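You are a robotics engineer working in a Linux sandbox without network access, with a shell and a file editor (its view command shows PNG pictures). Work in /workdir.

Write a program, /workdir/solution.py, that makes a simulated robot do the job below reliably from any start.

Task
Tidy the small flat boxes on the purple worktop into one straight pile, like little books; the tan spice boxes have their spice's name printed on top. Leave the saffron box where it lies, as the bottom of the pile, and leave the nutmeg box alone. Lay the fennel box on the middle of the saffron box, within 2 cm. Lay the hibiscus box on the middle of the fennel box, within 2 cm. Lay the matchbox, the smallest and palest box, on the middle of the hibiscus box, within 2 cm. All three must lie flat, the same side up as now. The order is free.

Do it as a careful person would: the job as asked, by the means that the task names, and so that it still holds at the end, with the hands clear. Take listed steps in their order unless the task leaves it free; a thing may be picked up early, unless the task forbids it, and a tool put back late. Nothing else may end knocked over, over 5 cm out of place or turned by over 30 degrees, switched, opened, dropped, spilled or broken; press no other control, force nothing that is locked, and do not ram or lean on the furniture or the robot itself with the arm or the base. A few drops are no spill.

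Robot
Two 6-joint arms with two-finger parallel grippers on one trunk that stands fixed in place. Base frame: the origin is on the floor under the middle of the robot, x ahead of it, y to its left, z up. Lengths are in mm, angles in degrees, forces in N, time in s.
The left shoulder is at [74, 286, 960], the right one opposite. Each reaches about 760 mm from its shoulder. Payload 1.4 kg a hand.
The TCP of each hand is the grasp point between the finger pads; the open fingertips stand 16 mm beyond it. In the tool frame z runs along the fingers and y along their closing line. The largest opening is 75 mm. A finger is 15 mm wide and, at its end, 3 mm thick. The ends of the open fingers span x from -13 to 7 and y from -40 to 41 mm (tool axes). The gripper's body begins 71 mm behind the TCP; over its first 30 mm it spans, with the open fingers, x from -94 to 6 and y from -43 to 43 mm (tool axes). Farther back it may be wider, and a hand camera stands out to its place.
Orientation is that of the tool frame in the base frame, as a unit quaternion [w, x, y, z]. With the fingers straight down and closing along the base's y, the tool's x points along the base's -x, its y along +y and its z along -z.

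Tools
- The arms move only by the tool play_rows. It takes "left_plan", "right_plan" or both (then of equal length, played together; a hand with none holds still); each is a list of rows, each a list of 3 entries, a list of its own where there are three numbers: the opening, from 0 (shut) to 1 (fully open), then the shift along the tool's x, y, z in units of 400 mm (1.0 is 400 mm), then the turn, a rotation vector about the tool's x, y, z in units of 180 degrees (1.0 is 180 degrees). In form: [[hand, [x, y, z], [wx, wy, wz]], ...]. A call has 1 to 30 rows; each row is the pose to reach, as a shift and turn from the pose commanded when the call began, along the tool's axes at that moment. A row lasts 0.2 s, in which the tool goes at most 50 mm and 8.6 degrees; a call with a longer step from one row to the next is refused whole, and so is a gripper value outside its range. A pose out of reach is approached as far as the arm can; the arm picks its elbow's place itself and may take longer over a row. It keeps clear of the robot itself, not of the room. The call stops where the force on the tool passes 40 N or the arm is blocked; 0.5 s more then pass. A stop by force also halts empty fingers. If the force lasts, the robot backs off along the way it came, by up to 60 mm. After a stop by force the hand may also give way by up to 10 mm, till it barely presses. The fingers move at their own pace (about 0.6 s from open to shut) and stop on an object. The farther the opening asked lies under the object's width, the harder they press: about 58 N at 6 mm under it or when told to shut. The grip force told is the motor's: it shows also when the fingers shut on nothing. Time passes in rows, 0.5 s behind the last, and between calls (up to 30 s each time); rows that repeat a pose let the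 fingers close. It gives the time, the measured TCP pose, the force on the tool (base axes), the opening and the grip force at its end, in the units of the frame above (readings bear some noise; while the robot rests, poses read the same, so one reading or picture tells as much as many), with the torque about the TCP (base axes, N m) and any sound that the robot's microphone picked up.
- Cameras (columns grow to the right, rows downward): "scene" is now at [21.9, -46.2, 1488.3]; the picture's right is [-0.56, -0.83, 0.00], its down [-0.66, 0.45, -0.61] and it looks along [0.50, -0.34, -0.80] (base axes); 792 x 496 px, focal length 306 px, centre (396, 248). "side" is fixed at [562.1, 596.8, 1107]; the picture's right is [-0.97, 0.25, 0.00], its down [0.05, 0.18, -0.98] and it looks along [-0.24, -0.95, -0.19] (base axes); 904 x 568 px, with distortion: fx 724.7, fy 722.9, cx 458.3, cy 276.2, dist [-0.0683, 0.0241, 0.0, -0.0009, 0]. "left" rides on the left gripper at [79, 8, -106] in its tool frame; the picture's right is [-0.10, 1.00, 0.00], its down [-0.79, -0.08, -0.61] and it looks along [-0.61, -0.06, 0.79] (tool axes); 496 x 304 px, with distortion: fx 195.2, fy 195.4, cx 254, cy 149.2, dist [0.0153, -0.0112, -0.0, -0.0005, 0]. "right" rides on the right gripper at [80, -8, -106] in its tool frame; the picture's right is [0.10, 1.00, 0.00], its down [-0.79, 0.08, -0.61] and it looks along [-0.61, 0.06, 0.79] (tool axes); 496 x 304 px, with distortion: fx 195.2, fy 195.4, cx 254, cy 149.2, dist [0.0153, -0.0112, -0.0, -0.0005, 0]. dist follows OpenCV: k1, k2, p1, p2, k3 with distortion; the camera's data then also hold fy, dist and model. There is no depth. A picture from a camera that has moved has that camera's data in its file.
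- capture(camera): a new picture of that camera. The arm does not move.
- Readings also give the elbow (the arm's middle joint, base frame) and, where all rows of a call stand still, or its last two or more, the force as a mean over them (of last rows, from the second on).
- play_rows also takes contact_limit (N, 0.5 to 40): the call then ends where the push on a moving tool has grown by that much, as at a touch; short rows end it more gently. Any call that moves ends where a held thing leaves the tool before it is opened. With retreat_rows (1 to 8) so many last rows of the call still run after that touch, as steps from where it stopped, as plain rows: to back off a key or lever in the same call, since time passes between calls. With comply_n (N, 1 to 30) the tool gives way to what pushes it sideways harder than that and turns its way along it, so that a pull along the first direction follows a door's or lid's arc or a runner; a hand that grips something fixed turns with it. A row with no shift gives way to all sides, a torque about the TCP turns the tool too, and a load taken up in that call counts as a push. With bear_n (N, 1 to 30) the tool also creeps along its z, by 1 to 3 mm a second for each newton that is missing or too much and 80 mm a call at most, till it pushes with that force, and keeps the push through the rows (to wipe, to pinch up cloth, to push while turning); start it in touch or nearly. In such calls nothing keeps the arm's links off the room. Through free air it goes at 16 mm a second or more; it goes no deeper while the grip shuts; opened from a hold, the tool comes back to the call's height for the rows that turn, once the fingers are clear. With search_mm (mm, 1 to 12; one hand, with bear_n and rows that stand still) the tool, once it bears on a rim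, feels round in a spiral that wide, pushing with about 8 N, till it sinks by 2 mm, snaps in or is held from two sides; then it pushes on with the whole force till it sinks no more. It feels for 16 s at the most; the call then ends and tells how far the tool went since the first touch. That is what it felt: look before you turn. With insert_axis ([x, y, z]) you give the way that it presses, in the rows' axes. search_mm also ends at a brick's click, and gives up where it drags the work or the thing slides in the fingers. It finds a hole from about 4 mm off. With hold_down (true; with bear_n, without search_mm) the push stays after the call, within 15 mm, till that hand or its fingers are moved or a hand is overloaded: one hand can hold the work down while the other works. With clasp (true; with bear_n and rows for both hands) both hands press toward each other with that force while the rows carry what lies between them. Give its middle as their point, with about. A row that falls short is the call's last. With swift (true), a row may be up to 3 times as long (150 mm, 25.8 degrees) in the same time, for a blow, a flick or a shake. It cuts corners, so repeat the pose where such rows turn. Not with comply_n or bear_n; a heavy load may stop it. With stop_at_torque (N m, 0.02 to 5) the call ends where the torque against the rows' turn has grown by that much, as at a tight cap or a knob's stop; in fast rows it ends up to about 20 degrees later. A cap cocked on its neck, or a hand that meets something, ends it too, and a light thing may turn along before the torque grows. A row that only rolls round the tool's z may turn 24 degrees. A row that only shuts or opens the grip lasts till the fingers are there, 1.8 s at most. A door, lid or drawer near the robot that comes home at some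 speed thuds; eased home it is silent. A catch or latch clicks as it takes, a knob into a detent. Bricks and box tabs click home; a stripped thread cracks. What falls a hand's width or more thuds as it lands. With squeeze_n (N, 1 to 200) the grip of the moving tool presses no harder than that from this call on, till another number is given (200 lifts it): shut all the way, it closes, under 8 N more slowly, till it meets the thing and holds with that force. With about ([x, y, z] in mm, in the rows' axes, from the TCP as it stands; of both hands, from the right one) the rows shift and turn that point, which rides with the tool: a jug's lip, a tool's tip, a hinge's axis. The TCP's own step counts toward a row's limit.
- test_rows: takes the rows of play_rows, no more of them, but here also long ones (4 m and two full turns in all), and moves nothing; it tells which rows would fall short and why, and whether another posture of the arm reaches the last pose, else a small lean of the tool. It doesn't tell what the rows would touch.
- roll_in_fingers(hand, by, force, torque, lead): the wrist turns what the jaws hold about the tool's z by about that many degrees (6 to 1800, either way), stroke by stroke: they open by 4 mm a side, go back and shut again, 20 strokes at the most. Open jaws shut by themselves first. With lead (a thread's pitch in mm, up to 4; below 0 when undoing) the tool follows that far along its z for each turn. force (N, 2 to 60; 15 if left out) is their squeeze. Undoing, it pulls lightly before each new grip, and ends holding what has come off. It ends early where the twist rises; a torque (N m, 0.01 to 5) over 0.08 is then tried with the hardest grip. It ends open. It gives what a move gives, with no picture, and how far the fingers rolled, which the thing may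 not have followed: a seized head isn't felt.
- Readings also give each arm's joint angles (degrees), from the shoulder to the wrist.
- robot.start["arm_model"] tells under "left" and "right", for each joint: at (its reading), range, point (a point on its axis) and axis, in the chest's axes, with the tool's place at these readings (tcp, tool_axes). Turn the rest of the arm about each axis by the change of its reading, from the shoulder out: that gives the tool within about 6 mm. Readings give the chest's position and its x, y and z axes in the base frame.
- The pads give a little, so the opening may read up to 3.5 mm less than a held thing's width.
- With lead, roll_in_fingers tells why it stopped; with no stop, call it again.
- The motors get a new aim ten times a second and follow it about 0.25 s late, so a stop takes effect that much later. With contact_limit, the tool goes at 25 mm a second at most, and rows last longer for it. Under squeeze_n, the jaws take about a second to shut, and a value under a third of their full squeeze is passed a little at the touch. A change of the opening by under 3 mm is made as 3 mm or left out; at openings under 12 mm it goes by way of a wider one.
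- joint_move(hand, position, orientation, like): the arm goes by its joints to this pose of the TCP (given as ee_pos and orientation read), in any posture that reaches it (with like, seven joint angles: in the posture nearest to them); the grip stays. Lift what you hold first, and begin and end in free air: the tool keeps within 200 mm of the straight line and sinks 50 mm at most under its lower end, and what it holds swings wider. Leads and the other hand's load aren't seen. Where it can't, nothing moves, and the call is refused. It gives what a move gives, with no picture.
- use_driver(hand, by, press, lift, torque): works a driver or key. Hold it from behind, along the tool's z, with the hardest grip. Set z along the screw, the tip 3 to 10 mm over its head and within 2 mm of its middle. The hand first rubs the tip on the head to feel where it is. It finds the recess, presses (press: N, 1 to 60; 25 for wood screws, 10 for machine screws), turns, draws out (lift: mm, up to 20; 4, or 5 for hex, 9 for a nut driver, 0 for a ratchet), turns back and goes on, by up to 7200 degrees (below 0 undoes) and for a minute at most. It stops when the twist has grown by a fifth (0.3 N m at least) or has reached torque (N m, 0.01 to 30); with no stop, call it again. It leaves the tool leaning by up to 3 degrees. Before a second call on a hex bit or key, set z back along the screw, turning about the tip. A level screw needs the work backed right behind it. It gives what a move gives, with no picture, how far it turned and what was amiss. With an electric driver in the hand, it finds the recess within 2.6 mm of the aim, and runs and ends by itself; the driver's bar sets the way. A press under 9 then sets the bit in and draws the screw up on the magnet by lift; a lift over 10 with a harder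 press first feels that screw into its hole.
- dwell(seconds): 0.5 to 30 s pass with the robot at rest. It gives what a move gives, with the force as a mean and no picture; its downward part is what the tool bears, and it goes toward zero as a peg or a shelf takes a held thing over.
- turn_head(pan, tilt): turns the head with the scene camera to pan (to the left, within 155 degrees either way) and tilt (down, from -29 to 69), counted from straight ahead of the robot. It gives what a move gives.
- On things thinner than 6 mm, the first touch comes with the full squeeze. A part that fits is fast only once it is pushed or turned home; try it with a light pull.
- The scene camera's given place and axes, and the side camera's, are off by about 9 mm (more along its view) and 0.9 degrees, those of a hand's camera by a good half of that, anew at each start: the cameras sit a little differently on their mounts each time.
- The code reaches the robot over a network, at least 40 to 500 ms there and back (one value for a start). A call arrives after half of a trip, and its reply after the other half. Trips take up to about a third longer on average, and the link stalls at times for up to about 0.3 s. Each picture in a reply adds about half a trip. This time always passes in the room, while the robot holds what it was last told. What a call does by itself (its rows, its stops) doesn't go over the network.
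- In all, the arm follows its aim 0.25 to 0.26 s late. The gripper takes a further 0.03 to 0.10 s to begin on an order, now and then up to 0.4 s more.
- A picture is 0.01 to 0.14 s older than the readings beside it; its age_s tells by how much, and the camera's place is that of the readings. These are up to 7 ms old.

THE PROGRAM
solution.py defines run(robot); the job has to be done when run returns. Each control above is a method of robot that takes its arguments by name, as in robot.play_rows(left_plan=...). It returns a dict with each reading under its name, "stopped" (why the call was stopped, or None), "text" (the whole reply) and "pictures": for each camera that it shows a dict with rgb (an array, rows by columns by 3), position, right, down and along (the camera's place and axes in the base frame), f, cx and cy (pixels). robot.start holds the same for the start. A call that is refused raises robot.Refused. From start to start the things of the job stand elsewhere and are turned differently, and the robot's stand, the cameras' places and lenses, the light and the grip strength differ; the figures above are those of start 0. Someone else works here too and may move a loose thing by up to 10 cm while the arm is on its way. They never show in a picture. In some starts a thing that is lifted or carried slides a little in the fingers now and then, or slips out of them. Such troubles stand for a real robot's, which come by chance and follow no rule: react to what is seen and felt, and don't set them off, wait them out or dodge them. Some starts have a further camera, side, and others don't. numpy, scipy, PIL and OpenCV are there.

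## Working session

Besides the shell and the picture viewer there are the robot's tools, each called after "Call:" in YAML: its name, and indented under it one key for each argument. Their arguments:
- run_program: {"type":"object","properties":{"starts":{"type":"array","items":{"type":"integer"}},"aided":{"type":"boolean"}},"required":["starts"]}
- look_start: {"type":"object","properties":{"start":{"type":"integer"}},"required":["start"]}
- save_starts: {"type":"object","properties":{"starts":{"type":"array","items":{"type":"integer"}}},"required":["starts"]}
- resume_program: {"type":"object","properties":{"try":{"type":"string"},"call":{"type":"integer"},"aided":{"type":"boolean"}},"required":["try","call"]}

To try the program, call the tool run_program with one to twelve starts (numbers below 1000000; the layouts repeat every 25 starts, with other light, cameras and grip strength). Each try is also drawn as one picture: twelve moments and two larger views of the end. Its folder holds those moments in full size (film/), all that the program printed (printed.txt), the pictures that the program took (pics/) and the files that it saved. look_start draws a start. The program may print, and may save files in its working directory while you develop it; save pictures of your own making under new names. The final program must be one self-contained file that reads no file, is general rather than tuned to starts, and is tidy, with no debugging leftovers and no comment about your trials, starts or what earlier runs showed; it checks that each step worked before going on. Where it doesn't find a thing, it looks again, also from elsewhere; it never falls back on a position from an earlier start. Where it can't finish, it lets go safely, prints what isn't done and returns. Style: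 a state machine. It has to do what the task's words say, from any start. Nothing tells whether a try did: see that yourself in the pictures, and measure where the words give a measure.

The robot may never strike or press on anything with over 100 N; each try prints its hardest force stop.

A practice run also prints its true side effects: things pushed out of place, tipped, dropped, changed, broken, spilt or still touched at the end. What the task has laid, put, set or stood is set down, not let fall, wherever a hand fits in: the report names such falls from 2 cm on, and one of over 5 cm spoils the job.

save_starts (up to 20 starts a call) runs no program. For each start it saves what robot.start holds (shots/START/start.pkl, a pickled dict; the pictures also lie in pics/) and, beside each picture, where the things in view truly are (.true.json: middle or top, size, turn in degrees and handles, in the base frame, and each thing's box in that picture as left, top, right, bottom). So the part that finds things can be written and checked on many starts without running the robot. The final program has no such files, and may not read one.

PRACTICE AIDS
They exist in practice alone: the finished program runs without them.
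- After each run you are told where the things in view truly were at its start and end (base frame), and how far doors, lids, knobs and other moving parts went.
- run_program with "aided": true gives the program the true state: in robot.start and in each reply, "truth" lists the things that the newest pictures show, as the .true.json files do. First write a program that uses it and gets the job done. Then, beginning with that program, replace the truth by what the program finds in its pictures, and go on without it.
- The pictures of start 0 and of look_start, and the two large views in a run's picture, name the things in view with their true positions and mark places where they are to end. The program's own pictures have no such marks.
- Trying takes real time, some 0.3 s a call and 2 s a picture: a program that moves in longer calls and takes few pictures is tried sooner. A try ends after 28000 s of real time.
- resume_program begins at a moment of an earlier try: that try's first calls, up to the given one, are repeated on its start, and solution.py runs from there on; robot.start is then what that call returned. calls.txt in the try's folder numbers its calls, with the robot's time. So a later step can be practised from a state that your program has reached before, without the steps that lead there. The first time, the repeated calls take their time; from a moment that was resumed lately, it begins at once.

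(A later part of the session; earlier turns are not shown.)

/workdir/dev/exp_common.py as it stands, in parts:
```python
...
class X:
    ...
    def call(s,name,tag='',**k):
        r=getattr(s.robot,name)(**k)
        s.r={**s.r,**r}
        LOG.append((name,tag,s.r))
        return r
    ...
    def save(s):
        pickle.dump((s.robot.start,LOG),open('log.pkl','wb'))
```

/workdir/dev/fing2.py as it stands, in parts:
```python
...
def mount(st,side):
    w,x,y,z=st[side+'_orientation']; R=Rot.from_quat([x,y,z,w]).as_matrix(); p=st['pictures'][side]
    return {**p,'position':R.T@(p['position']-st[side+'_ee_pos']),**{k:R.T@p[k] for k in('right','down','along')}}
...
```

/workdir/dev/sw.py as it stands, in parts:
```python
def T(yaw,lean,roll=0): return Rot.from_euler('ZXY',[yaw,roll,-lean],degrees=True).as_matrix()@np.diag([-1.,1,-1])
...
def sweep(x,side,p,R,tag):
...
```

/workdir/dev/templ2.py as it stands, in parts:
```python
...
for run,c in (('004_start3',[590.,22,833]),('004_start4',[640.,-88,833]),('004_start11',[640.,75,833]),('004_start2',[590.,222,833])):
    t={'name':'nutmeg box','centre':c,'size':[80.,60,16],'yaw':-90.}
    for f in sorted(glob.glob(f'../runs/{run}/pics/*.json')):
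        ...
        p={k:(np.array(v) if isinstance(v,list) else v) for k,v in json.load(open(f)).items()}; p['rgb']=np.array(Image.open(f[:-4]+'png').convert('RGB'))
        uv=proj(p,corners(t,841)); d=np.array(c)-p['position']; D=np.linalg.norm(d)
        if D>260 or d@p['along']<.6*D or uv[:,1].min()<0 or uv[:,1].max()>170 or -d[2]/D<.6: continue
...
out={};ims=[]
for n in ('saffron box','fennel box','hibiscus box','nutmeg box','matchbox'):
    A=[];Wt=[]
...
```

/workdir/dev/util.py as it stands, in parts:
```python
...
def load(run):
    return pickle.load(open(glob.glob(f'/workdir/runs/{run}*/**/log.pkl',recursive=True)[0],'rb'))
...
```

View /tmp/a.png

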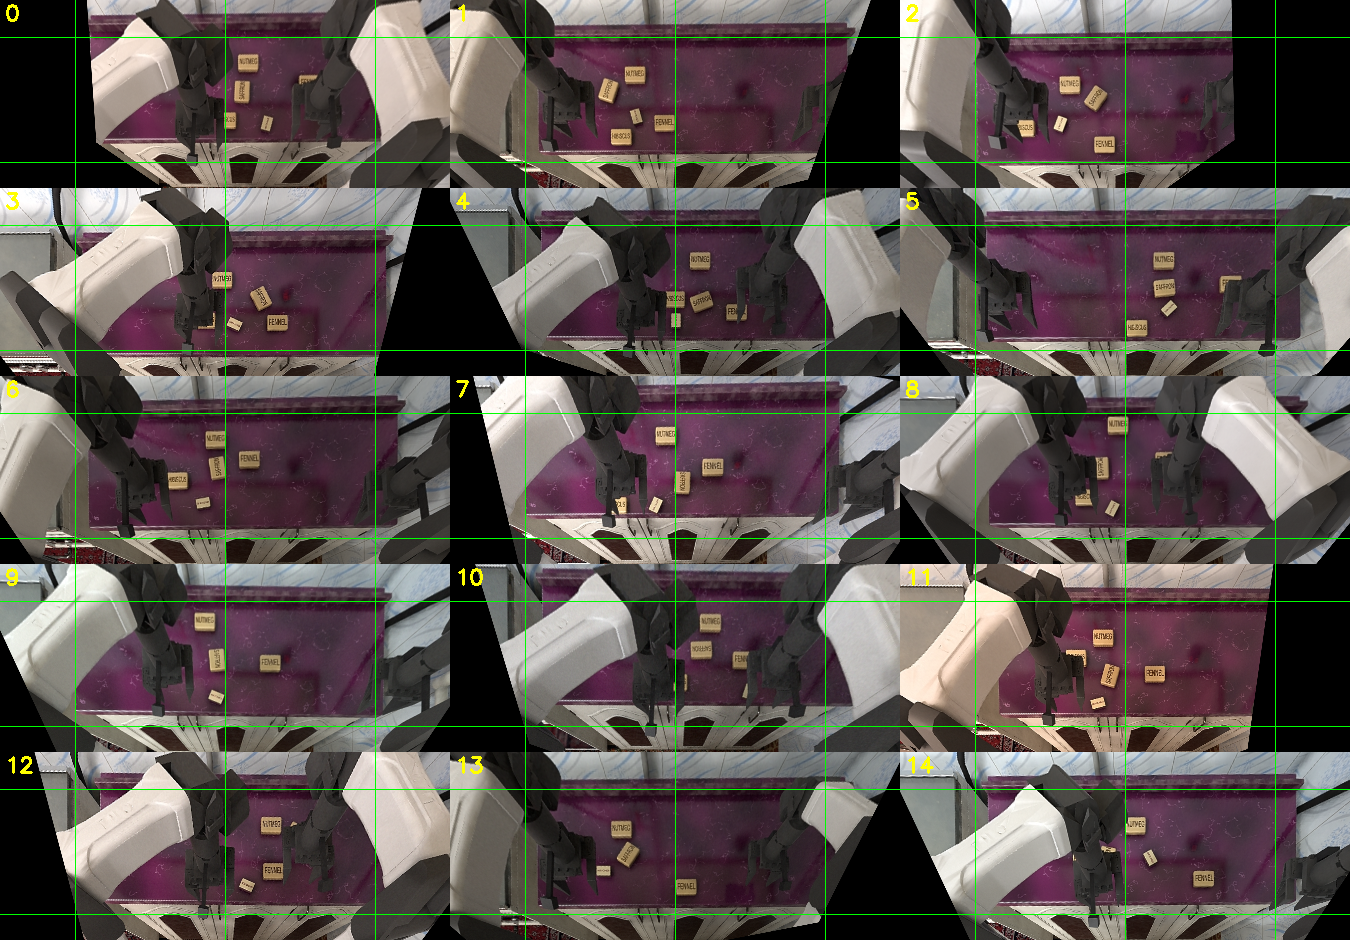

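```bash
cd /workdir/dev; cat ikonly.py exp_common.py sw.py - > ../solution.py <<'EOF'
def run(robot):
    x=X(robot)
    park={'left':([250,440,1000],T(30,0)),'right':([250,-440,1000],T(-30,0))}
    for s in park: sweep(x,s,np.array(park[s][0],float),park[s][1],'park')
    x.call('turn_head',pan=0,tilt=52); r=x.call('capture','survey',camera='scene')
    x.save()
EOF
mkdir -p parts; python3 - <<'EOF'
import numpy as np, cv2, base64, textwrap
s=np.load('sheet.npy')
m=s[-84:].astype(np.float32); m=cv2.GaussianBlur(m,(0,0),.9)>160; s[-84:]=m*255
s[:-84]=(cv2.GaussianBlur(s[:-84].astype(np.float32),(0,0),.9)>127)*255
png=cv2.imencode('.png',s,[cv2.IMWRITE_PNG_BILEVEL,1,cv2.IMWRITE_PNG_COMPRESSION,9])[1].tobytes()
open('parts/lettering.txt','w').write('\n'.join(textwrap.wrap(base64.b64encode(png).decode(),96)))
print(len(png))
EOF
cat > parts/a_head.py <<'EOF'
"""Pile the fennel box, the hibiscus box and the matchbox on the saffron box.

The head camera finds the boxes and reads their names. The hand cameras, calibrated on their own
fingers, measure each box relative to the hand before it is gripped, in the grip, and before it is
set down. A box that no single grip can bring to the pile goes by way of a free spot on the worktop.
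Lengths are in mm and angles in degrees.
"""
import base64
import itertools
from dataclasses import dataclass, replace

import cv2
import numpy as np
from scipy.spatial.transform import Rotation

NAMES = ("saffron box", "fennel box", "hibiscus box", "matchbox", "nutmeg box")
PILE = NAMES[:4]                         # from the bottom up
SPICE_HALF, SPICE_ROUNDING = np.array([40.0, 30.0, 8.0]), 6.4
MATCHBOX_HALF = np.array([26.5, 18.0, 7.0])
WORKTOP_Z = 825.0                        # a first guess: the hand cameras measure before any touch
UP = np.array([0.0, 0.0, 1.0])

# The printed words in the order of NAMES, as one PNG: each 76 x 28 mm at 3 px/mm, centred on its box.
LETTERING = """
@LETTERING@
"""
WORD_SCALE = 3
WORDS = dict(zip(NAMES, np.split(cv2.imdecode(
    np.frombuffer(base64.b64decode(LETTERING), np.uint8), cv2.IMREAD_GRAYSCALE) / np.float32(255), 5)))

# One finger in tool axes, y counted outward from its pad: the outline that the hand camera sees.
FINGER_OUTLINE = np.array([[6.5, 19.8, -40], [6.5, 7.6, -10.7], [6.5, 2.85, 16],
                           [6.5, 0, 16], [-6, 0, 16], [-32, 0, -20]])
FINGER_ROOT = np.array([[6.5, 32, -68], [-94, 32, -68], [-94, 0, -68], [6.5, 0, -68]])
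FULL_OPENING = 75.0


# ---------------------------------------------------------------------------------------- geometry

def turn(axis, degrees):
    """Rotation matrices about the axis "x", "y" or "z", for one angle or an array of them."""
    angle = np.radians(np.asarray(degrees, float))
    k = "xyz".index(axis)
    i, j = (k + 1) % 3, (k + 2) % 3
    matrix = np.zeros(angle.shape + (3, 3))
    matrix[..., k, k] = 1
    matrix[..., i, i] = matrix[..., j, j] = np.cos(angle)
    matrix[..., j, i], matrix[..., i, j] = np.sin(angle), -np.sin(angle)
    return matrix


def rotation(vector):
    return Rotation.from_rotvec(vector, degrees=True).as_matrix()


def rotation_vector(matrix):
    return Rotation.from_matrix(matrix).as_rotvec(degrees=True)


def apply(matrices, vectors):
    return (matrices @ np.asarray(vectors, float)[..., None])[..., 0]


def wrap(angle, period=360.0):
    return (angle + period / 2) % period - period / 2


def mirrored(points):
    """Points of the finger on the +y side, followed by those of the other finger."""
    return np.vstack([points, points * [1, -1, 1]])


def grid(*values):
    """All combinations of the given values, as one flat array for each."""
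    return [a.ravel() for a in np.meshgrid(*[np.asarray(v, float) for v in values], indexing="ij")]


@dataclass
class Box:
    """A box's middle and its axes: x along the word, z out of the printed face."""
    name: str
    centre: np.ndarray
    axes: np.ndarray
    score: float = 0.0                   # how well the picture showed its word

    @property
    def half(self):
        return MATCHBOX_HALF if self.name == "matchbox" else SPICE_HALF

    @property
    def yaw(self):
        return float(np.degrees(np.arctan2(self.axes[1, 0], self.axes[0, 0])))

    @property
    def tilt(self):
        return float(np.degrees(np.arccos(np.clip(self.axes[2, 2], -1, 1))))

    @property
    def top(self):
        return self.centre[2] + self.half[2]

    @property
    def corners(self):
        return self.points(np.array(list(itertools.product((-1, 1), repeat=3))) * self.half)

    def points(self, own):
        return own @ self.axes.T + self.centre

    def moved(self, shift, axes=np.eye(3)):
        return replace(self, centre=axes @ self.centre + shift, axes=axes @ self.axes)

    def seen_from(self, position, axes):
        return self.moved(-axes.T @ position, axes.T)

    def distance(self, points):
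        """How far the points lie from the box, counting all below it as part of it."""
        own = (points - self.centre) @ turn("z", self.yaw)
        own[..., :2] = np.abs(own[..., :2])
        return np.linalg.norm(np.maximum(own - self.half, 0), axis=-1)

    def apart(self, other):
        return float(np.linalg.norm((self.centre - other.centre)[:2]))


def flat_box(name, xy, bottom, yaw):
    box = Box(name, np.array([xy[0], xy[1], bottom], float), turn("z", yaw))
    return box.moved(UP * box.half[2])


EOF
cat > parts/b_vision.py <<'EOF'
# ------------------------------------------------------------------------------------------ vision

def camera_pose(picture):
    return np.array(picture["position"], float), np.column_stack(
        [picture["right"], picture["down"], picture["along"]])


def sample(image, pixels):
    pixels = np.asarray(pixels, np.float32)
    values = cv2.remap(image, pixels.reshape(-1, pixels.shape[-2], 2), None, cv2.INTER_LINEAR,
                       borderMode=cv2.BORDER_REPLICATE)
    return values.reshape(pixels.shape[:-1])


def blurred(image, sigma):
    return cv2.GaussianBlur(image, (0, 0), sigma) if sigma else image


class View:
    """A picture with the pose of its camera, and a mask of what is known to stand in the way."""

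    def __init__(self, picture, position, axes):
        self.position, self.axes = position, axes
        self.focal = np.array([picture["f"], picture.get("fy", picture["f"])])
        self.middle = np.array([picture["cx"], picture["cy"]])
        self.distortion = picture.get("dist", np.zeros(5))
        self.red, self.green, self.blue = cv2.split(picture["rgb"].astype(np.float32))
        self.tan = blurred(self.green - self.blue, 0.6)      # positive on a box, negative on purple
        self.pale = np.minimum(self.green, self.blue)        # highest on the matchbox
        self.clear = np.zeros_like(self.green)
        self.clear[2:-2, 2:-2] = 1

    def project(self, points):
        own = (points - self.position) @ self.axes
        x, y = (own[..., i] / np.maximum(own[..., 2], 1.0) for i in (0, 1))
        k1, k2, p1, p2, k3 = self.distortion
        r2 = np.minimum(x * x + y * y, 3.0)
        radial = 1 + r2 * (k1 + r2 * (k2 + r2 * k3))
        return self.middle + self.focal * np.stack(
            [x * (radial + 2 * p1 * y) + p2 * (r2 + 2 * x * x),
             y * (radial + 2 * p2 * x) + p1 * (r2 + 2 * y * y)], axis=-1)

    def silhouette(self, points):
        """A mask of the points' convex hull."""
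        mask = np.zeros(self.green.shape, np.uint8)
        pixels = np.clip(self.project(points), -2000, 2000)
        cv2.fillConvexPoly(mask, cv2.convexHull(np.round(pixels * 8).astype(np.int32)), 1, shift=3)
        return mask

    def hide(self, points):
        self.clear[cv2.dilate(self.silhouette(points), np.ones((5, 5))) > 0] = 0

    def sees(self, pixels):
        return sample(self.clear, pixels) > 0.99


def find_edges(image, pixels, normals, reach):
    """Along each normal, the place where the image falls most steeply, and by how much."""
    steps = np.arange(-reach - 1, reach + 1.01, 0.5)
    lines = pixels[:, None] + steps[:, None] * normals[:, None]
    across = normals[:, None, ::-1] * [1, -1]
    profile = sum(sample(image, lines + k * across) for k in (-0.7, 0, 0.7)) / 3
    fall = profile[:, :-4] - profile[:, 4:]
    best = fall[:, 1:-1].argmax(axis=1) + 1
    before, peak, after = (fall[np.arange(len(best)), best + k] for k in (-1, 0, 1))
    finer = np.clip(0.5 * (before - after) / np.minimum(before - 2 * peak + after, -1e-6), -1, 1)
    return pixels + (steps[best + 2] + 0.5 * finer)[:, None] * normals, peak


def pose_slopes(view, points, pivot):
    """How the points' pixels move as they turn about the pivot and shift: (points, 2, 6)."""
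    moves = [np.cross(np.radians(e), points - pivot) for e in np.eye(3)] + list(np.eye(3))
    return np.stack([(view.project(points + 0.01 * m) - view.project(points)) / 0.01 for m in moves], -1)


def calibrate_mount(picture, background, mount):
    """The hand camera's pose in tool axes, fitted to the outline of the open fingers.

    background is low on the fingers and high elsewhere. Gives None if the outline does not fit.
    """
    counts = (10, 10, 3, 4, 14)
    sides = np.diff(FINGER_OUTLINE, axis=0)
    points = np.vstack([start + np.outer((np.arange(n) + 0.5) / n, side)
                        for start, side, n in zip(FINGER_OUTLINE, sides, counts)])
    points = mirrored(points + [0, FULL_OPENING / 2, 0])
    tangents = np.repeat(sides / np.linalg.norm(sides, axis=1)[:, None], counts, axis=0)
    tangents = np.vstack([tangents, tangents * [-1, 1, -1]])
    image = -blurred(np.minimum(background, 45), 0.5)
    view, prior = View(picture, *mount), np.diag([0.4] * 3 + [0.004] * 3)
    error = np.zeros(6)
    for reach in (18, 14, 10, 7, 4, 3, 2.5, 2.5):
        pixels = view.project(points)
        normals = (view.project(points + tangents) - pixels)[:, ::-1] * [-1, 1]
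        normals /= np.linalg.norm(normals, axis=1)[:, None]
        edges, strength = find_edges(image, pixels, normals, reach)
        for _ in range(3):
            miss = np.sum((view.project(points) - edges) * normals, axis=1)
            slopes = -np.einsum("nk,nkj->nj", normals, pose_slopes(view, points, view.position))
            weights = (strength > 8) / (1 + (miss / (reach / 4)) ** 2)
            error -= np.linalg.solve(slopes.T * weights @ slopes + prior,
                                     slopes.T @ (weights * miss) + prior @ error)
            view.position, view.axes = mount[0] + error[3:], rotation(error[:3]) @ mount[1]
    return (view.position, view.axes) if np.mean((np.abs(miss) < 1) & (strength > 8)) > 0.6 else None


def rim_points(view, box, count=80):
    """Points round a spice box's silhouette or round the matchbox's top, in the box's own axes."""
    corners = np.array(list(itertools.product((-1, 1), repeat=3)))
    if box.name == "matchbox":
        points = corners[1::2] * box.half
    else:
        balls = corners * (box.half - SPICE_ROUNDING)
        rays = balls - box.axes.T @ (view.position - box.centre)
        first = np.cross(rays, [0.3, 0.9, 0.1])
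        first, second = (v / np.linalg.norm(v, axis=1)[:, None] for v in (first, np.cross(rays, first)))
        points = np.vstack([balls + SPICE_ROUNDING * (np.cos(a) * first + np.sin(a) * second)
                            for a in np.radians(np.arange(0, 360, 15))])
    own = (box.points(points) - view.position) @ view.axes
    flat = own[:, :2] / np.maximum(own[:, 2:], 1.0)
    hull = cv2.convexHull((flat * 200).astype(np.float32), returnPoints=False).ravel()
    hull = np.append(hull, hull[0])
    way = np.append(0, np.cumsum(np.linalg.norm(np.diff(flat[hull], axis=0), axis=1)))
    stops = np.linspace(0, way[-1], count, endpoint=False)
    return np.column_stack([np.interp(stops, way, points[hull, k]) for k in range(3)])


def word_ink(name, x, y, blur):
    """The ink of a box's word at places on its top, blurred by (along, across) mm."""
    word = cv2.GaussianBlur(np.pad(WORDS[name], 40), (0, 0), sigmaX=blur[0] * WORD_SCALE,
                            sigmaY=blur[1] * WORD_SCALE)
    middle = (np.array(word.shape[::-1]) - 1) / 2
    return sample(word, middle + WORD_SCALE * np.stack([x, -y], axis=-1))


def label_points(box, pitch):
    """A grid over the word and the blank margin round it, in the box's own axes."""
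    length, width = (23.5, 10) if box.name == "matchbox" else (33, 17)
    x, y = grid(np.linspace(-length, length, int(2 * length / pitch)),
                np.linspace(-width, width, int(2 * width / pitch)))
    return np.column_stack([x, y, np.full_like(x, box.half[2])])


def fit_box(view, box, tilt_doubt, height_doubt, blurs=(2.0, 1.2, 0.6, 0.0)):
    """Refine a box's pose on its word and its rim; the doubts say how far it may tip and rise."""
    normal, anchor = box.axes[:, 2], box.centre
    prior = np.zeros((6, 6))
    prior[:3, :3] = (np.eye(3) - np.outer(normal, normal)) / tilt_doubt ** 2
    prior[3:, 3:] = np.outer(normal, normal) / height_doubt ** 2
    for blur in blurs:
        ends = view.project(box.points(np.eye(3)[:2] + UP * box.half[2]))
        scale = np.linalg.norm(ends - view.project(box.points(UP * box.half[2])), axis=1) + 1e-3
        label = label_points(box, float(np.clip(0.8 / scale.max(), 1.0, 2.0)))
        ink = word_ink(box.name, label[:, 0], label[:, 1], np.minimum(np.hypot(0.7, blur) / scale, 8))
        shading = np.column_stack([np.ones(len(label)), label[:, :2] / 30, ink])
        image = blurred(view.green, blur)
        gradients = [cv2.Sobel(image, -1, *order, ksize=3) / 8 for order in ((1, 0), (0, 1))]

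        rim = rim_points(view, box)
        pixels = view.project(box.points(rim))
        normals = (np.roll(pixels, -1, axis=0) - np.roll(pixels, 1, axis=0))[:, ::-1] * [1, -1]
        normals /= np.linalg.norm(normals, axis=1)[:, None] + 1e-9
        normals *= np.sign(np.sum(normals * (pixels - pixels.mean(axis=0))))
        edges, strength = find_edges(view.pale if box.name == "matchbox" else view.tan,
                                     pixels, normals, 1.5 + 1.5 * blur)
        found = (strength > 15) & view.sees(edges) & view.sees(edges + 2 * normals)

        trust = np.ones(len(label))
        for _ in range(3):
            points = box.points(label)
            pixels = view.project(points)
            seen = view.sees(pixels)
            if seen.mean() < 0.3:
                return replace(box, score=0.0)
            light = sample(image, pixels)
            weights = trust * seen
            solver = np.linalg.pinv(shading.T * weights @ shading) @ (shading.T * weights)
            levels = solver @ light
            contrast = max(-levels[3], 20.0)
            miss = (light - shading @ levels) / contrast
            trust = 1 / (1 + (miss / 0.25) ** 2)
            slopes = np.einsum("kn,nkj->nj", [sample(g, pixels) for g in gradients],
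                               pose_slopes(view, points, box.centre)) / contrast
            slopes -= shading @ (solver @ slopes)
            weights = trust * seen * 3000 * min(scale.prod(), 1.0) / len(label)
            hessian, pull = slopes.T * weights @ slopes, slopes.T @ (weights * miss)

            points = box.points(rim)
            miss = np.sum((view.project(points) - edges) * normals, axis=1)
            slopes = np.einsum("nk,nkj->nj", normals, pose_slopes(view, points, box.centre))
            weights = found / (1 + (miss / (0.4 + 0.5 * blur)) ** 2)
            hessian, pull = hessian + slopes.T * weights @ slopes, pull + slopes.T @ (weights * miss)

            strayed = np.append(np.degrees(np.cross(normal, box.axes[:, 2])), box.centre - anchor)
            step = -np.linalg.solve(hessian + prior + 0.01 * np.eye(6), pull + prior @ strayed)
            step /= max(1.0, np.abs(step).max() / 5)
            box = replace(box, centre=box.centre + step[3:], axes=rotation(step[:3]) @ box.axes)
    plain = shading[seen, :3]
    light, ink = (v[seen] - plain @ np.linalg.lstsq(plain, v[seen], rcond=None)[0] for v in (light, ink))
    return replace(box, score=float(-light @ ink / (np.linalg.norm(light) * np.linalg.norm(ink) + 1e-9)))


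def search_boxes(view, names, near, radius, turns=range(0, 180, 5)):
    """Rough poses for the named boxes in the plane of near's top: the best for either way round."""
    pitch = 2.0
    steps = np.arange(-int((radius + 62) / pitch), int((radius + 62) / pitch) + 1) * pitch
    x, y = np.meshgrid(steps, steps)
    pixels = view.project(near.points(np.dstack([x, y, np.full_like(x, near.half[2])])))
    seen, light = view.sees(pixels), sample(view.green, pixels)
    tan = np.clip(sample(view.tan, pixels) / 20, 0, 1)
    paper = cv2.morphologyEx(light, cv2.MORPH_CLOSE, np.ones((5, 5)))
    ink = blurred((1 - light / (paper + 1)) * seen * cv2.morphologyEx(tan, cv2.MORPH_CLOSE, np.ones((5, 5))), 0.5)
    pale = cv2.morphologyEx(sample(view.pale, pixels), cv2.MORPH_CLOSE, np.ones((3, 3))) / 255
    faces = {False: np.where(seen, tan, 0.5), True: np.where(seen, pale, 0.4)}
    speckle = np.random.default_rng(0).normal(0, 0.02, x.shape)       # keeps blank areas from matching
    ink, faces = (ink + speckle).astype(np.float32), {k: (f + speckle).astype(np.float32) for k, f in faces.items()}

    def window(length, width):
        return np.meshgrid(*(np.arange(-int(v / pitch), int(v / pitch) + 1) * pitch for v in (length, width)))

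    def match(image, pattern):
        scores = cv2.matchTemplate(image, pattern.astype(np.float32), cv2.TM_CCOEFF_NORMED)
        return np.pad(scores, [(n // 2, n // 2) for n in pattern.shape], constant_values=-1)

    shapes, words = {}, {}
    for name in names:
        small, half = name == "matchbox", replace(near, name=name).half
        u, v = window(half[0] + 8, half[1] + 8)
        shapes[small] = blurred(((np.abs(u) < half[0]) & (np.abs(v) < half[1])) * 1.0, 1.0)
        words[name] = word_ink(name, *window(half[0] - 5, 14 if small else 18), (1.5, 1.5))
    best, outside = {}, np.hypot(x, y) > radius
    for angle in turns:
        spin = turn("z", angle)
        source = (np.dstack([x, y]) @ spin[:2, :2].T - steps[0]) / pitch
        shape_scores = {small: match(sample(faces[small], source), shapes[small]) for small in shapes}
        turned_ink = sample(ink, source)
        for name, flip in itertools.product(names, (1, -1)):
            scores = shape_scores[name == "matchbox"] + match(turned_ink, words[name][::flip, ::flip]) - 9 * outside
            k = np.unravel_index(scores.argmax(), scores.shape)
            box = Box(name, near.centre, near.axes @ spin @ np.diag([flip, flip, 1]), float(scores[k]))
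            if (name, flip) not in best or box.score > best[name, flip].score:
                best[name, flip] = box.moved(near.axes @ spin @ [x[k], y[k], near.half[2] - box.half[2]])
    return sorted(best.values(), key=lambda b: -b.score)


EOF
cat > build.sh <<'EOF'
#!/bin/bash
cd /workdir/dev
python3 - "$@" <<'PY'
import glob,sys
s=''.join(open(f).read() for f in sorted(glob.glob('parts/[a-z]_*.py'))).replace('@LETTERING@',open('parts/lettering.txt').read())
open('sol.py','w').write(s)
if 'dbg' in sys.argv: open('../solution.py','w').write(s+open('dbg_tail.py').read())
if 'final' in sys.argv: open('../solution.py','w').write(s)
PY
EOF
chmod +x build.sh; ./build.sh; python3 -c "import sol"
```

```text
2012
```

Call:
run_program:
  starts: [25,26,27,28,29,30,31,32,33,34,35,37]
  aided: true

```text
start 25: the program ran to its end; ended at 8 s after 4 calls; force stops 0; side effects: none; picture: runs/006_start25/film.png
truly, at the start (base frame, mm): fennel box middle [606.0, -332.0, 833.0], turned -90.0 degrees; saffron box middle [576.0, -67.0, 833.0], turned -2.0 degrees; hibiscus box middle [463.0, -3.0, 833.0], turned -90.0 degrees; matchbox middle [448.0, -164.0, 832.0], turned -15.0 degrees
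truly, at the end (base frame, mm): fennel box middle [606.0, -332.0, 833.0], turned -90.0 degrees; saffron box middle [576.0, -67.0, 833.0], turned -2.0 degrees; hibiscus box middle [463.0, -3.0, 833.0], turned -90.0 degrees; matchbox middle [448.0, -164.0, 832.0], turned -15.0 degrees; oven knob middle [372.0, 718.0, 734.0], turned to 0.0 degrees (shut 0.0, open 210.0)
truly, parts that move: oven knob turns from 0 (shut) to 210 (open) degrees: 0 at the start, 0 to 0 on the way, 0 at the end

start 26: the program ran to its end; ended at 6 s after 4 calls; force stops 0; side effects: none; picture: runs/006_start26/film.png
truly, at the start (base frame, mm): fennel box middle [451.0, 41.0, 833.0], turned -90.0 degrees; saffron box middle [580.0, 260.0, 833.0], turned -19.0 degrees; hibiscus box middle [398.0, 211.0, 833.0], turned -90.0 degrees; matchbox middle [476.0, 152.0, 832.0], turned -164.0 degrees; nutmeg box middle [640.0, 155.0, 833.0], turned -90.0 degrees
truly, at the end (base frame, mm): fennel box middle [451.0, 41.0, 833.0], turned -90.0 degrees; saffron box middle [580.0, 260.0, 833.0], turned -19.0 degrees; hibiscus box middle [398.0, 211.0, 833.0], turned -90.0 degrees; matchbox middle [476.0, 152.0, 832.0], turned -164.0 degrees; oven knob middle [321.0, 718.0, 734.0], turned to 0.0 degrees (shut 0.0, open 210.0)
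truly, parts that move: oven knob turns from 0 (shut) to 210 (open) degrees: 0 at the start, 0 to 0 on the way, 0 at the end

start 27: the program ran to its end; ended at 7 s after 4 calls; force stops 0; side effects: none; picture: runs/006_start27/film.png
truly, at the start (base frame, mm): fennel box middle [359.0, 89.0, 833.0], turned -90.0 degrees; saffron box middle [537.0, 122.0, 833.0], turned -35.0 degrees; hibiscus box middle [424.0, 402.0, 833.0], turned -90.0 degrees; matchbox middle [439.0, 260.0, 832.0], turned 158.0 degrees; nutmeg box middle [590.0, 222.0, 833.0], turned -90.0 degrees
truly, at the end (base frame, mm): fennel box middle [359.0, 89.0, 833.0], turned -90.0 degrees; saffron box middle [537.0, 122.0, 833.0], turned -35.0 degrees; hibiscus box middle [424.0, 402.0, 833.0], turned -90.0 degrees; matchbox middle [439.0, 260.0, 832.0], turned 158.0 degrees; nutmeg box middle [590.0, 222.0, 833.0], turned -90.0 degrees; oven knob middle [271.0, 768.0, 734.0], turned to 0.0 degrees (shut 0.0, open 210.0)
truly, parts that move: oven knob turns from 0 (shut) to 210 (open) degrees: 0 at the start, 0 to 0 on the way, 0 at the end

start 28: the program ran to its end; ended at 7 s after 4 calls; force stops 0; side effects: none; picture: runs/006_start28/film.png
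truly, at the start (base frame, mm): fennel box middle [417.0, -196.0, 833.0], turned -90.0 degrees; saffron box middle [515.0, -132.0, 833.0], turned -153.0 degrees; hibiscus box middle [427.0, 89.0, 833.0], turned -90.0 degrees; matchbox middle [411.0, -27.0, 832.0], turned 65.0 degrees; nutmeg box middle [590.0, 22.0, 833.0], turned -90.0 degrees
truly, at the end (base frame, mm): fennel box middle [417.0, -196.0, 833.0], turned -90.0 degrees; saffron box middle [515.0, -132.0, 833.0], turned -153.0 degrees; hibiscus box middle [427.0, 89.0, 833.0], turned -90.0 degrees; matchbox middle [411.0, -27.0, 832.0], turned 65.0 degrees; oven knob middle [272.0, 768.0, 734.0], turned to 0.0 degrees (shut 0.0, open 210.0)
truly, parts that move: oven knob turns from 0 (shut) to 210 (open) degrees: 0 at the start, 0 to 0 on the way, 0 at the end

start 29: the program ran to its end; ended at 6 s after 4 calls; force stops 0; side effects: none; picture: runs/006_start29/film.png
truly, at the start (base frame, mm): fennel box middle [439.0, -231.0, 833.0], turned -90.0 degrees; saffron box middle [480.0, -94.0, 833.0], turned -69.0 degrees; hibiscus box middle [489.0, 11.0, 833.0], turned -90.0 degrees; matchbox middle [406.0, 6.0, 832.0], turned 0.0 degrees; nutmeg box middle [640.0, -88.0, 833.0], turned -90.0 degrees
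truly, at the end (base frame, mm): fennel box middle [439.0, -231.0, 833.0], turned -90.0 degrees; saffron box middle [480.0, -94.0, 833.0], turned -69.0 degrees; hibiscus box middle [489.0, 11.0, 833.0], turned -90.0 degrees; matchbox middle [406.0, 6.0, 832.0], turned 0.0 degrees; oven knob middle [322.0, 718.0, 734.0], turned to 0.0 degrees (shut 0.0, open 210.0)
truly, parts that move: oven knob turns from 0 (shut) to 210 (open) degrees: 0 at the start, 0 to 0 on the way, 0 at the end

start 30: the program ran to its end; ended at 7 s after 4 calls; force stops 0; side effects: none; picture: runs/006_start30/film.png
truly, at the start (base frame, mm): fennel box middle [547.0, -407.0, 833.0], turned -90.0 degrees; saffron box middle [534.0, -152.0, 833.0], turned -85.0 degrees; hibiscus box middle [379.0, -45.0, 833.0], turned -90.0 degrees; matchbox middle [453.0, -168.0, 832.0], turned 134.0 degrees; nutmeg box middle [640.0, -150.0, 833.0], turned -90.0 degrees
truly, at the end (base frame, mm): fennel box middle [547.0, -407.0, 833.0], turned -90.0 degrees; saffron box middle [534.0, -152.0, 833.0], turned -85.0 degrees; hibiscus box middle [379.0, -45.0, 833.0], turned -90.0 degrees; matchbox middle [453.0, -168.0, 832.0], turned 134.0 degrees; oven knob middle [321.0, 718.0, 734.0], turned to 0.0 degrees (shut 0.0, open 210.0)
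truly, parts that move: oven knob turns from 0 (shut) to 210 (open) degrees: 0 at the start, 0 to 0 on the way, 0 at the end

start 31: the program ran to its end; ended at 7 s after 4 calls; force stops 0; side effects: none; picture: runs/006_start31/film.png
truly, at the start (base frame, mm): fennel box middle [600.0, -101.0, 833.0], turned -90.0 degrees; saffron box middle [569.0, 24.0, 833.0], turned 9.0 degrees; hibiscus box middle [522.0, 181.0, 833.0], turned -90.0 degrees; matchbox middle [432.0, 82.0, 832.0], turned 99.0 degrees; nutmeg box middle [679.0, 30.0, 833.0], turned -90.0 degrees
truly, at the end (base frame, mm): fennel box middle [600.0, -101.0, 833.0], turned -90.0 degrees; saffron box middle [569.0, 24.0, 833.0], turned 9.0 degrees; hibiscus box middle [522.0, 181.0, 833.0], turned -90.0 degrees; matchbox middle [432.0, 82.0, 832.0], turned 99.0 degrees; oven knob middle [322.0, 718.0, 734.0], turned to 0.0 degrees (shut 0.0, open 210.0)
truly, parts that move: oven knob turns from 0 (shut) to 210 (open) degrees: 0 at the start, 0 to 0 on the way, 0 at the end

start 32: the program ran to its end; ended at 6 s after 4 calls; force stops 0; side effects: none; picture: runs/006_start32/film.png
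truly, at the start (base frame, mm): fennel box middle [567.0, -146.0, 833.0], turned -90.0 degrees; saffron box middle [509.0, -29.0, 833.0], turned 178.0 degrees; hibiscus box middle [424.0, 226.0, 833.0], turned -90.0 degrees; matchbox middle [422.0, 74.0, 832.0], turned 155.0 degrees; nutmeg box middle [690.0, 34.0, 833.0], turned -90.0 degrees
truly, at the end (base frame, mm): fennel box middle [567.0, -146.0, 833.0], turned -90.0 degrees; saffron box middle [509.0, -29.0, 833.0], turned 178.0 degrees; hibiscus box middle [424.0, 226.0, 833.0], turned -90.0 degrees; matchbox middle [422.0, 74.0, 832.0], turned 155.0 degrees; oven knob middle [371.0, 768.0, 734.0], turned to 0.0 degrees (shut 0.0, open 210.0)
truly, parts that move: oven knob turns from 0 (shut) to 210 (open) degrees: 0 at the start, 0 to 0 on the way, 0 at the end

start 33: the program ran to its end; ended at 6 s after 4 calls; force stops 0; side effects: none; picture: runs/006_start33/film.png
truly, at the start (base frame, mm): fennel box middle [589.0, -155.0, 833.0], turned -90.0 degrees; saffron box middle [560.0, 97.0, 833.0], turned 2.0 degrees; hibiscus box middle [446.0, 156.0, 833.0], turned -90.0 degrees; matchbox middle [401.0, 52.0, 832.0], turned -27.0 degrees
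truly, at the end (base frame, mm): fennel box middle [589.0, -155.0, 833.0], turned -90.0 degrees; saffron box middle [560.0, 97.0, 833.0], turned 2.0 degrees; hibiscus box middle [446.0, 156.0, 833.0], turned -90.0 degrees; matchbox middle [401.0, 52.0, 832.0], turned -27.0 degrees; oven knob middle [322.0, 718.0, 734.0], turned to 0.0 degrees (shut 0.0, open 210.0)
truly, parts that move: oven knob turns from 0 (shut) to 210 (open) degrees: 0 at the start, 0 to 0 on the way, 0 at the end

start 34: the program ran to its end; ended at 7 s after 4 calls; force stops 0; side effects: none; picture: runs/006_start34/film.png
truly, at the start (base frame, mm): fennel box middle [536.0, -177.0, 833.0], turned -90.0 degrees; saffron box middle [546.0, 31.0, 833.0], turned -175.0 degrees; hibiscus box middle [486.0, 270.0, 833.0], turned -90.0 degrees; matchbox middle [401.0, 33.0, 832.0], turned -112.0 degrees; nutmeg box middle [695.0, 80.0, 833.0], turned -90.0 degrees
truly, at the end (base frame, mm): fennel box middle [536.0, -177.0, 833.0], turned -90.0 degrees; saffron box middle [546.0, 31.0, 833.0], turned -175.0 degrees; hibiscus box middle [486.0, 270.0, 833.0], turned -90.0 degrees; matchbox middle [401.0, 33.0, 832.0], turned -112.0 degrees; oven knob middle [322.0, 768.0, 734.0], turned to 0.0 degrees (shut 0.0, open 210.0)
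truly, parts that move: oven knob turns from 0 (shut) to 210 (open) degrees: 0 at the start, 0 to 0 on the way, 0 at the end

start 35: the program ran to its end; ended at 7 s after 4 calls; force stops 0; side effects: none; picture: runs/006_start35/film.png
truly, at the start (base frame, mm): fennel box middle [550.0, -272.0, 833.0], turned -90.0 degrees; saffron box middle [587.0, -111.0, 833.0], turned 92.0 degrees; hibiscus box middle [463.0, -17.0, 833.0], turned -90.0 degrees; matchbox middle [428.0, -292.0, 832.0], turned 162.0 degrees
truly, at the end (base frame, mm): fennel box middle [550.0, -272.0, 833.0], turned -90.0 degrees; saffron box middle [587.0, -111.0, 833.0], turned 92.0 degrees; hibiscus box middle [463.0, -17.0, 833.0], turned -90.0 degrees; matchbox middle [428.0, -292.0, 832.0], turned 162.0 degrees; oven knob middle [372.0, 668.0, 734.0], turned to 0.0 degrees (shut 0.0, open 210.0); front right burner knob middle [372.0, 755.0, 734.0], turned to 0.0 degrees (shut 0.0, open 160.0)
truly, parts that move: oven knob turns from 0 (shut) to 210 (open) degrees: 0 at the start, 0 to 0 on the way, 0 at the end; front right burner knob turns from 0 (shut) to 160 (open) degrees: 0 at the start, 0 to 0 on the way, 0 at the end

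start 37: the program ran to its end; ended at 7 s after 4 calls; force stops 0; side effects: none; picture: runs/006_start37/film.png
truly, at the start (base frame, mm): fennel box middle [461.0, -193.0, 833.0], turned -90.0 degrees; saffron box middle [610.0, -289.0, 833.0], turned -117.0 degrees; hibiscus box middle [516.0, 27.0, 833.0], turned -90.0 degrees; matchbox middle [404.0, -90.0, 832.0], turned 66.0 degrees; nutmeg box middle [640.0, -183.0, 833.0], turned -90.0 degrees
truly, at the end (base frame, mm): fennel box middle [461.0, -193.0, 833.0], turned -90.0 degrees; saffron box middle [610.0, -289.0, 833.0], turned -117.0 degrees; hibiscus box middle [516.0, 27.0, 833.0], turned -90.0 degrees; matchbox middle [404.0, -90.0, 832.0], turned 66.0 degrees; oven knob middle [322.0, 668.0, 734.0], turned to 0.0 degrees (shut 0.0, open 210.0)
truly, parts that move: oven knob turns from 0 (shut) to 210 (open) degrees: 0 at the start, 0 to 0 on the way, 0 at the end
```

```bash
cd /workdir; ls; ls dev dev/parts runs; cat dev/build.sh; cut -c1-200 dev/parts/a_head.py
```

```text
dev
pics
runs
shots
solution.py
start0
dev:
build.sh
collect.py
exp_common.py
fing.py
fing2.py
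fit0.py
ik.py
ikonly.py
kin.py
parts
reach.py
sheet.npy
sol.py
sw.py
templ.py
templ2.py
util.py
views.pkl

dev/parts:
a_head.py
b_vision.py
lettering.txt

runs:
002_start0
003_start0
004_start11
004_start2
004_start3
004_start4
005_start0
006_start25
006_start26
006_start27
006_start28
006_start29
006_start30
006_start31
006_start32
006_start33
006_start34
006_start35
006_start37
#!/bin/bash
cd /workdir/dev
python3 - "$@" <<'PY'
import glob,sys
s=''.join(open(f).read() for f in sorted(glob.glob('parts/[a-z]_*.py'))).replace('@LETTERING@',open('parts/lettering.txt').read())
open('sol.py','w').write(s)
if 'dbg' in sys.argv: open('../solution.py','w').write(s+open('dbg_tail.py').read())
if 'final' in sys.argv: open('../solution.py','w').write(s)
PY
"""Pile the fennel box, the hibiscus box and the matchbox on the saffron box.

The head camera finds the boxes and reads their names. The hand cameras, calibrated on their own
fingers, measure each box relative to the hand before it is gripped, in the grip, and before it is
set down. A box that no single grip can bring to the pile goes by way of a free spot on the worktop.
Lengths are in mm and angles in degrees.
"""
import base64
import itertools
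from dataclasses import dataclass, replace

import cv2
import numpy as np
from scipy.spatial.transform import Rotation

NAMES = ("saffron box", "fennel box", "hibiscus box", "matchbox", "nutmeg box")
PILE = NAMES[:4]                         # from the bottom up
SPICE_HALF, SPICE_ROUNDING = np.array([40.0, 30.0, 8.0]), 6.4
MATCHBOX_HALF = np.array([26.5, 18.0, 7.0])
WORKTOP_Z = 825.0                        # a first guess: the hand cameras measure before any touch
UP = np.array([0.0, 0.0, 1.0])

# The printed words in the order of NAMES, as one PNG: each 76 x 28 mm at 3 px/mm, centred on its box.
LETTERING = """
@LETTERING@
"""
WORD_SCALE = 3
WORDS = dict(zip(NAMES, np.split(cv2.imdecode(
    np.frombuffer(base64.b64decode(LETTERING), np.uint8), cv2.IMREAD_GRAYSCALE) / np.float32(255), 5)))

# One finger in tool axes, y counted outward from its pad: the outline that the hand camera sees.
FINGER_OUTLINE = np.array([[6.5, 19.8, -40], [6.5, 7.6, -10.7], [6.5, 2.85, 16],
                           [6.5, 0, 16], [-6, 0, 16], [-32, 0, -20]])
FINGER_ROOT = np.array([[6.5, 32, -68], [-94, 32, -68], [-94, 0, -68], [6.5, 0, -68]])
FULL_OPENING = 75.0


# ---------------------------------------------------------------------------------------- geometry

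def turn(axis, degrees):
    """Rotation matrices about the axis "x", "y" or "z", for one angle or an array of them."""
    angle = np.radians(np.asarray(degrees, float))
    k = "xyz".index(axis)
    i, j = (k + 1) % 3, (k + 2) % 3
    matrix = np.zeros(angle.shape + (3, 3))
    matrix[..., k, k] = 1
    matrix[..., i, i] = matrix[..., j, j] = np.cos(angle)
    matrix[..., j, i], matrix[..., i, j] = np.sin(angle), -np.sin(angle)
    return matrix


def rotation(vector):
    return Rotation.from_rotvec(vector, degrees=True).as_matrix()


def rotation_vector(matrix):
    return Rotation.from_matrix(matrix).as_rotvec(degrees=True)


def apply(matrices, vectors):
    return (matrices @ np.asarray(vectors, float)[..., None])[..., 0]


def wrap(angle, period=360.0):
    return (angle + period / 2) % period - period / 2


def mirrored(points):
    """Points of the finger on the +y side, followed by those of the other finger."""
    return np.vstack([points, points * [1, -1, 1]])


def grid(*values):
    """All combinations of the given values, as one flat array for each."""
    return [a.ravel() for a in np.meshgrid(*[np.asarray(v, float) for v in values], indexing="ij")]


@dataclass
class Box:
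    """A box's middle and its axes: x along the word, z out of the printed face."""
    name: str
    centre: np.ndarray
    axes: np.ndarray
    score: float = 0.0                   # how well the picture showed its word

    @property
    def half(self):
        return MATCHBOX_HALF if self.name == "matchbox" else SPICE_HALF

    @property
    def yaw(self):
        return float(np.degrees(np.arctan2(self.axes[1, 0], self.axes[0, 0])))

    @property
    def tilt(self):
        return float(np.degrees(np.arccos(np.clip(self.axes[2, 2], -1, 1))))

    @property
    def top(self):
        return self.centre[2] + self.half[2]

    @property
    def corners(self):
        return self.points(np.array(list(itertools.product((-1, 1), repeat=3))) * self.half)

    def points(self, own):
        return own @ self.axes.T + self.centre

    def moved(self, shift, axes=np.eye(3)):
        return replace(self, centre=axes @ self.centre + shift, axes=axes @ self.axes)

    def seen_from(self, position, axes):
        return self.moved(-axes.T @ position, axes.T)

    def distance(self, points):
        """How far the points lie from the box, counting all below it as part of it."""
        own = (points - self.centre) @ turn("z", self.yaw)
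        own[..., :2] = np.abs(own[..., :2])
        return np.linalg.norm(np.maximum(own - self.half, 0), axis=-1)

    def apart(self, other):
        return float(np.linalg.norm((self.centre - other.centre)[:2]))


def flat_box(name, xy, bottom, yaw):
    box = Box(name, np.array([xy[0], xy[1], bottom], float), turn("z", yaw))
    return box.moved(UP * box.half[2])
```

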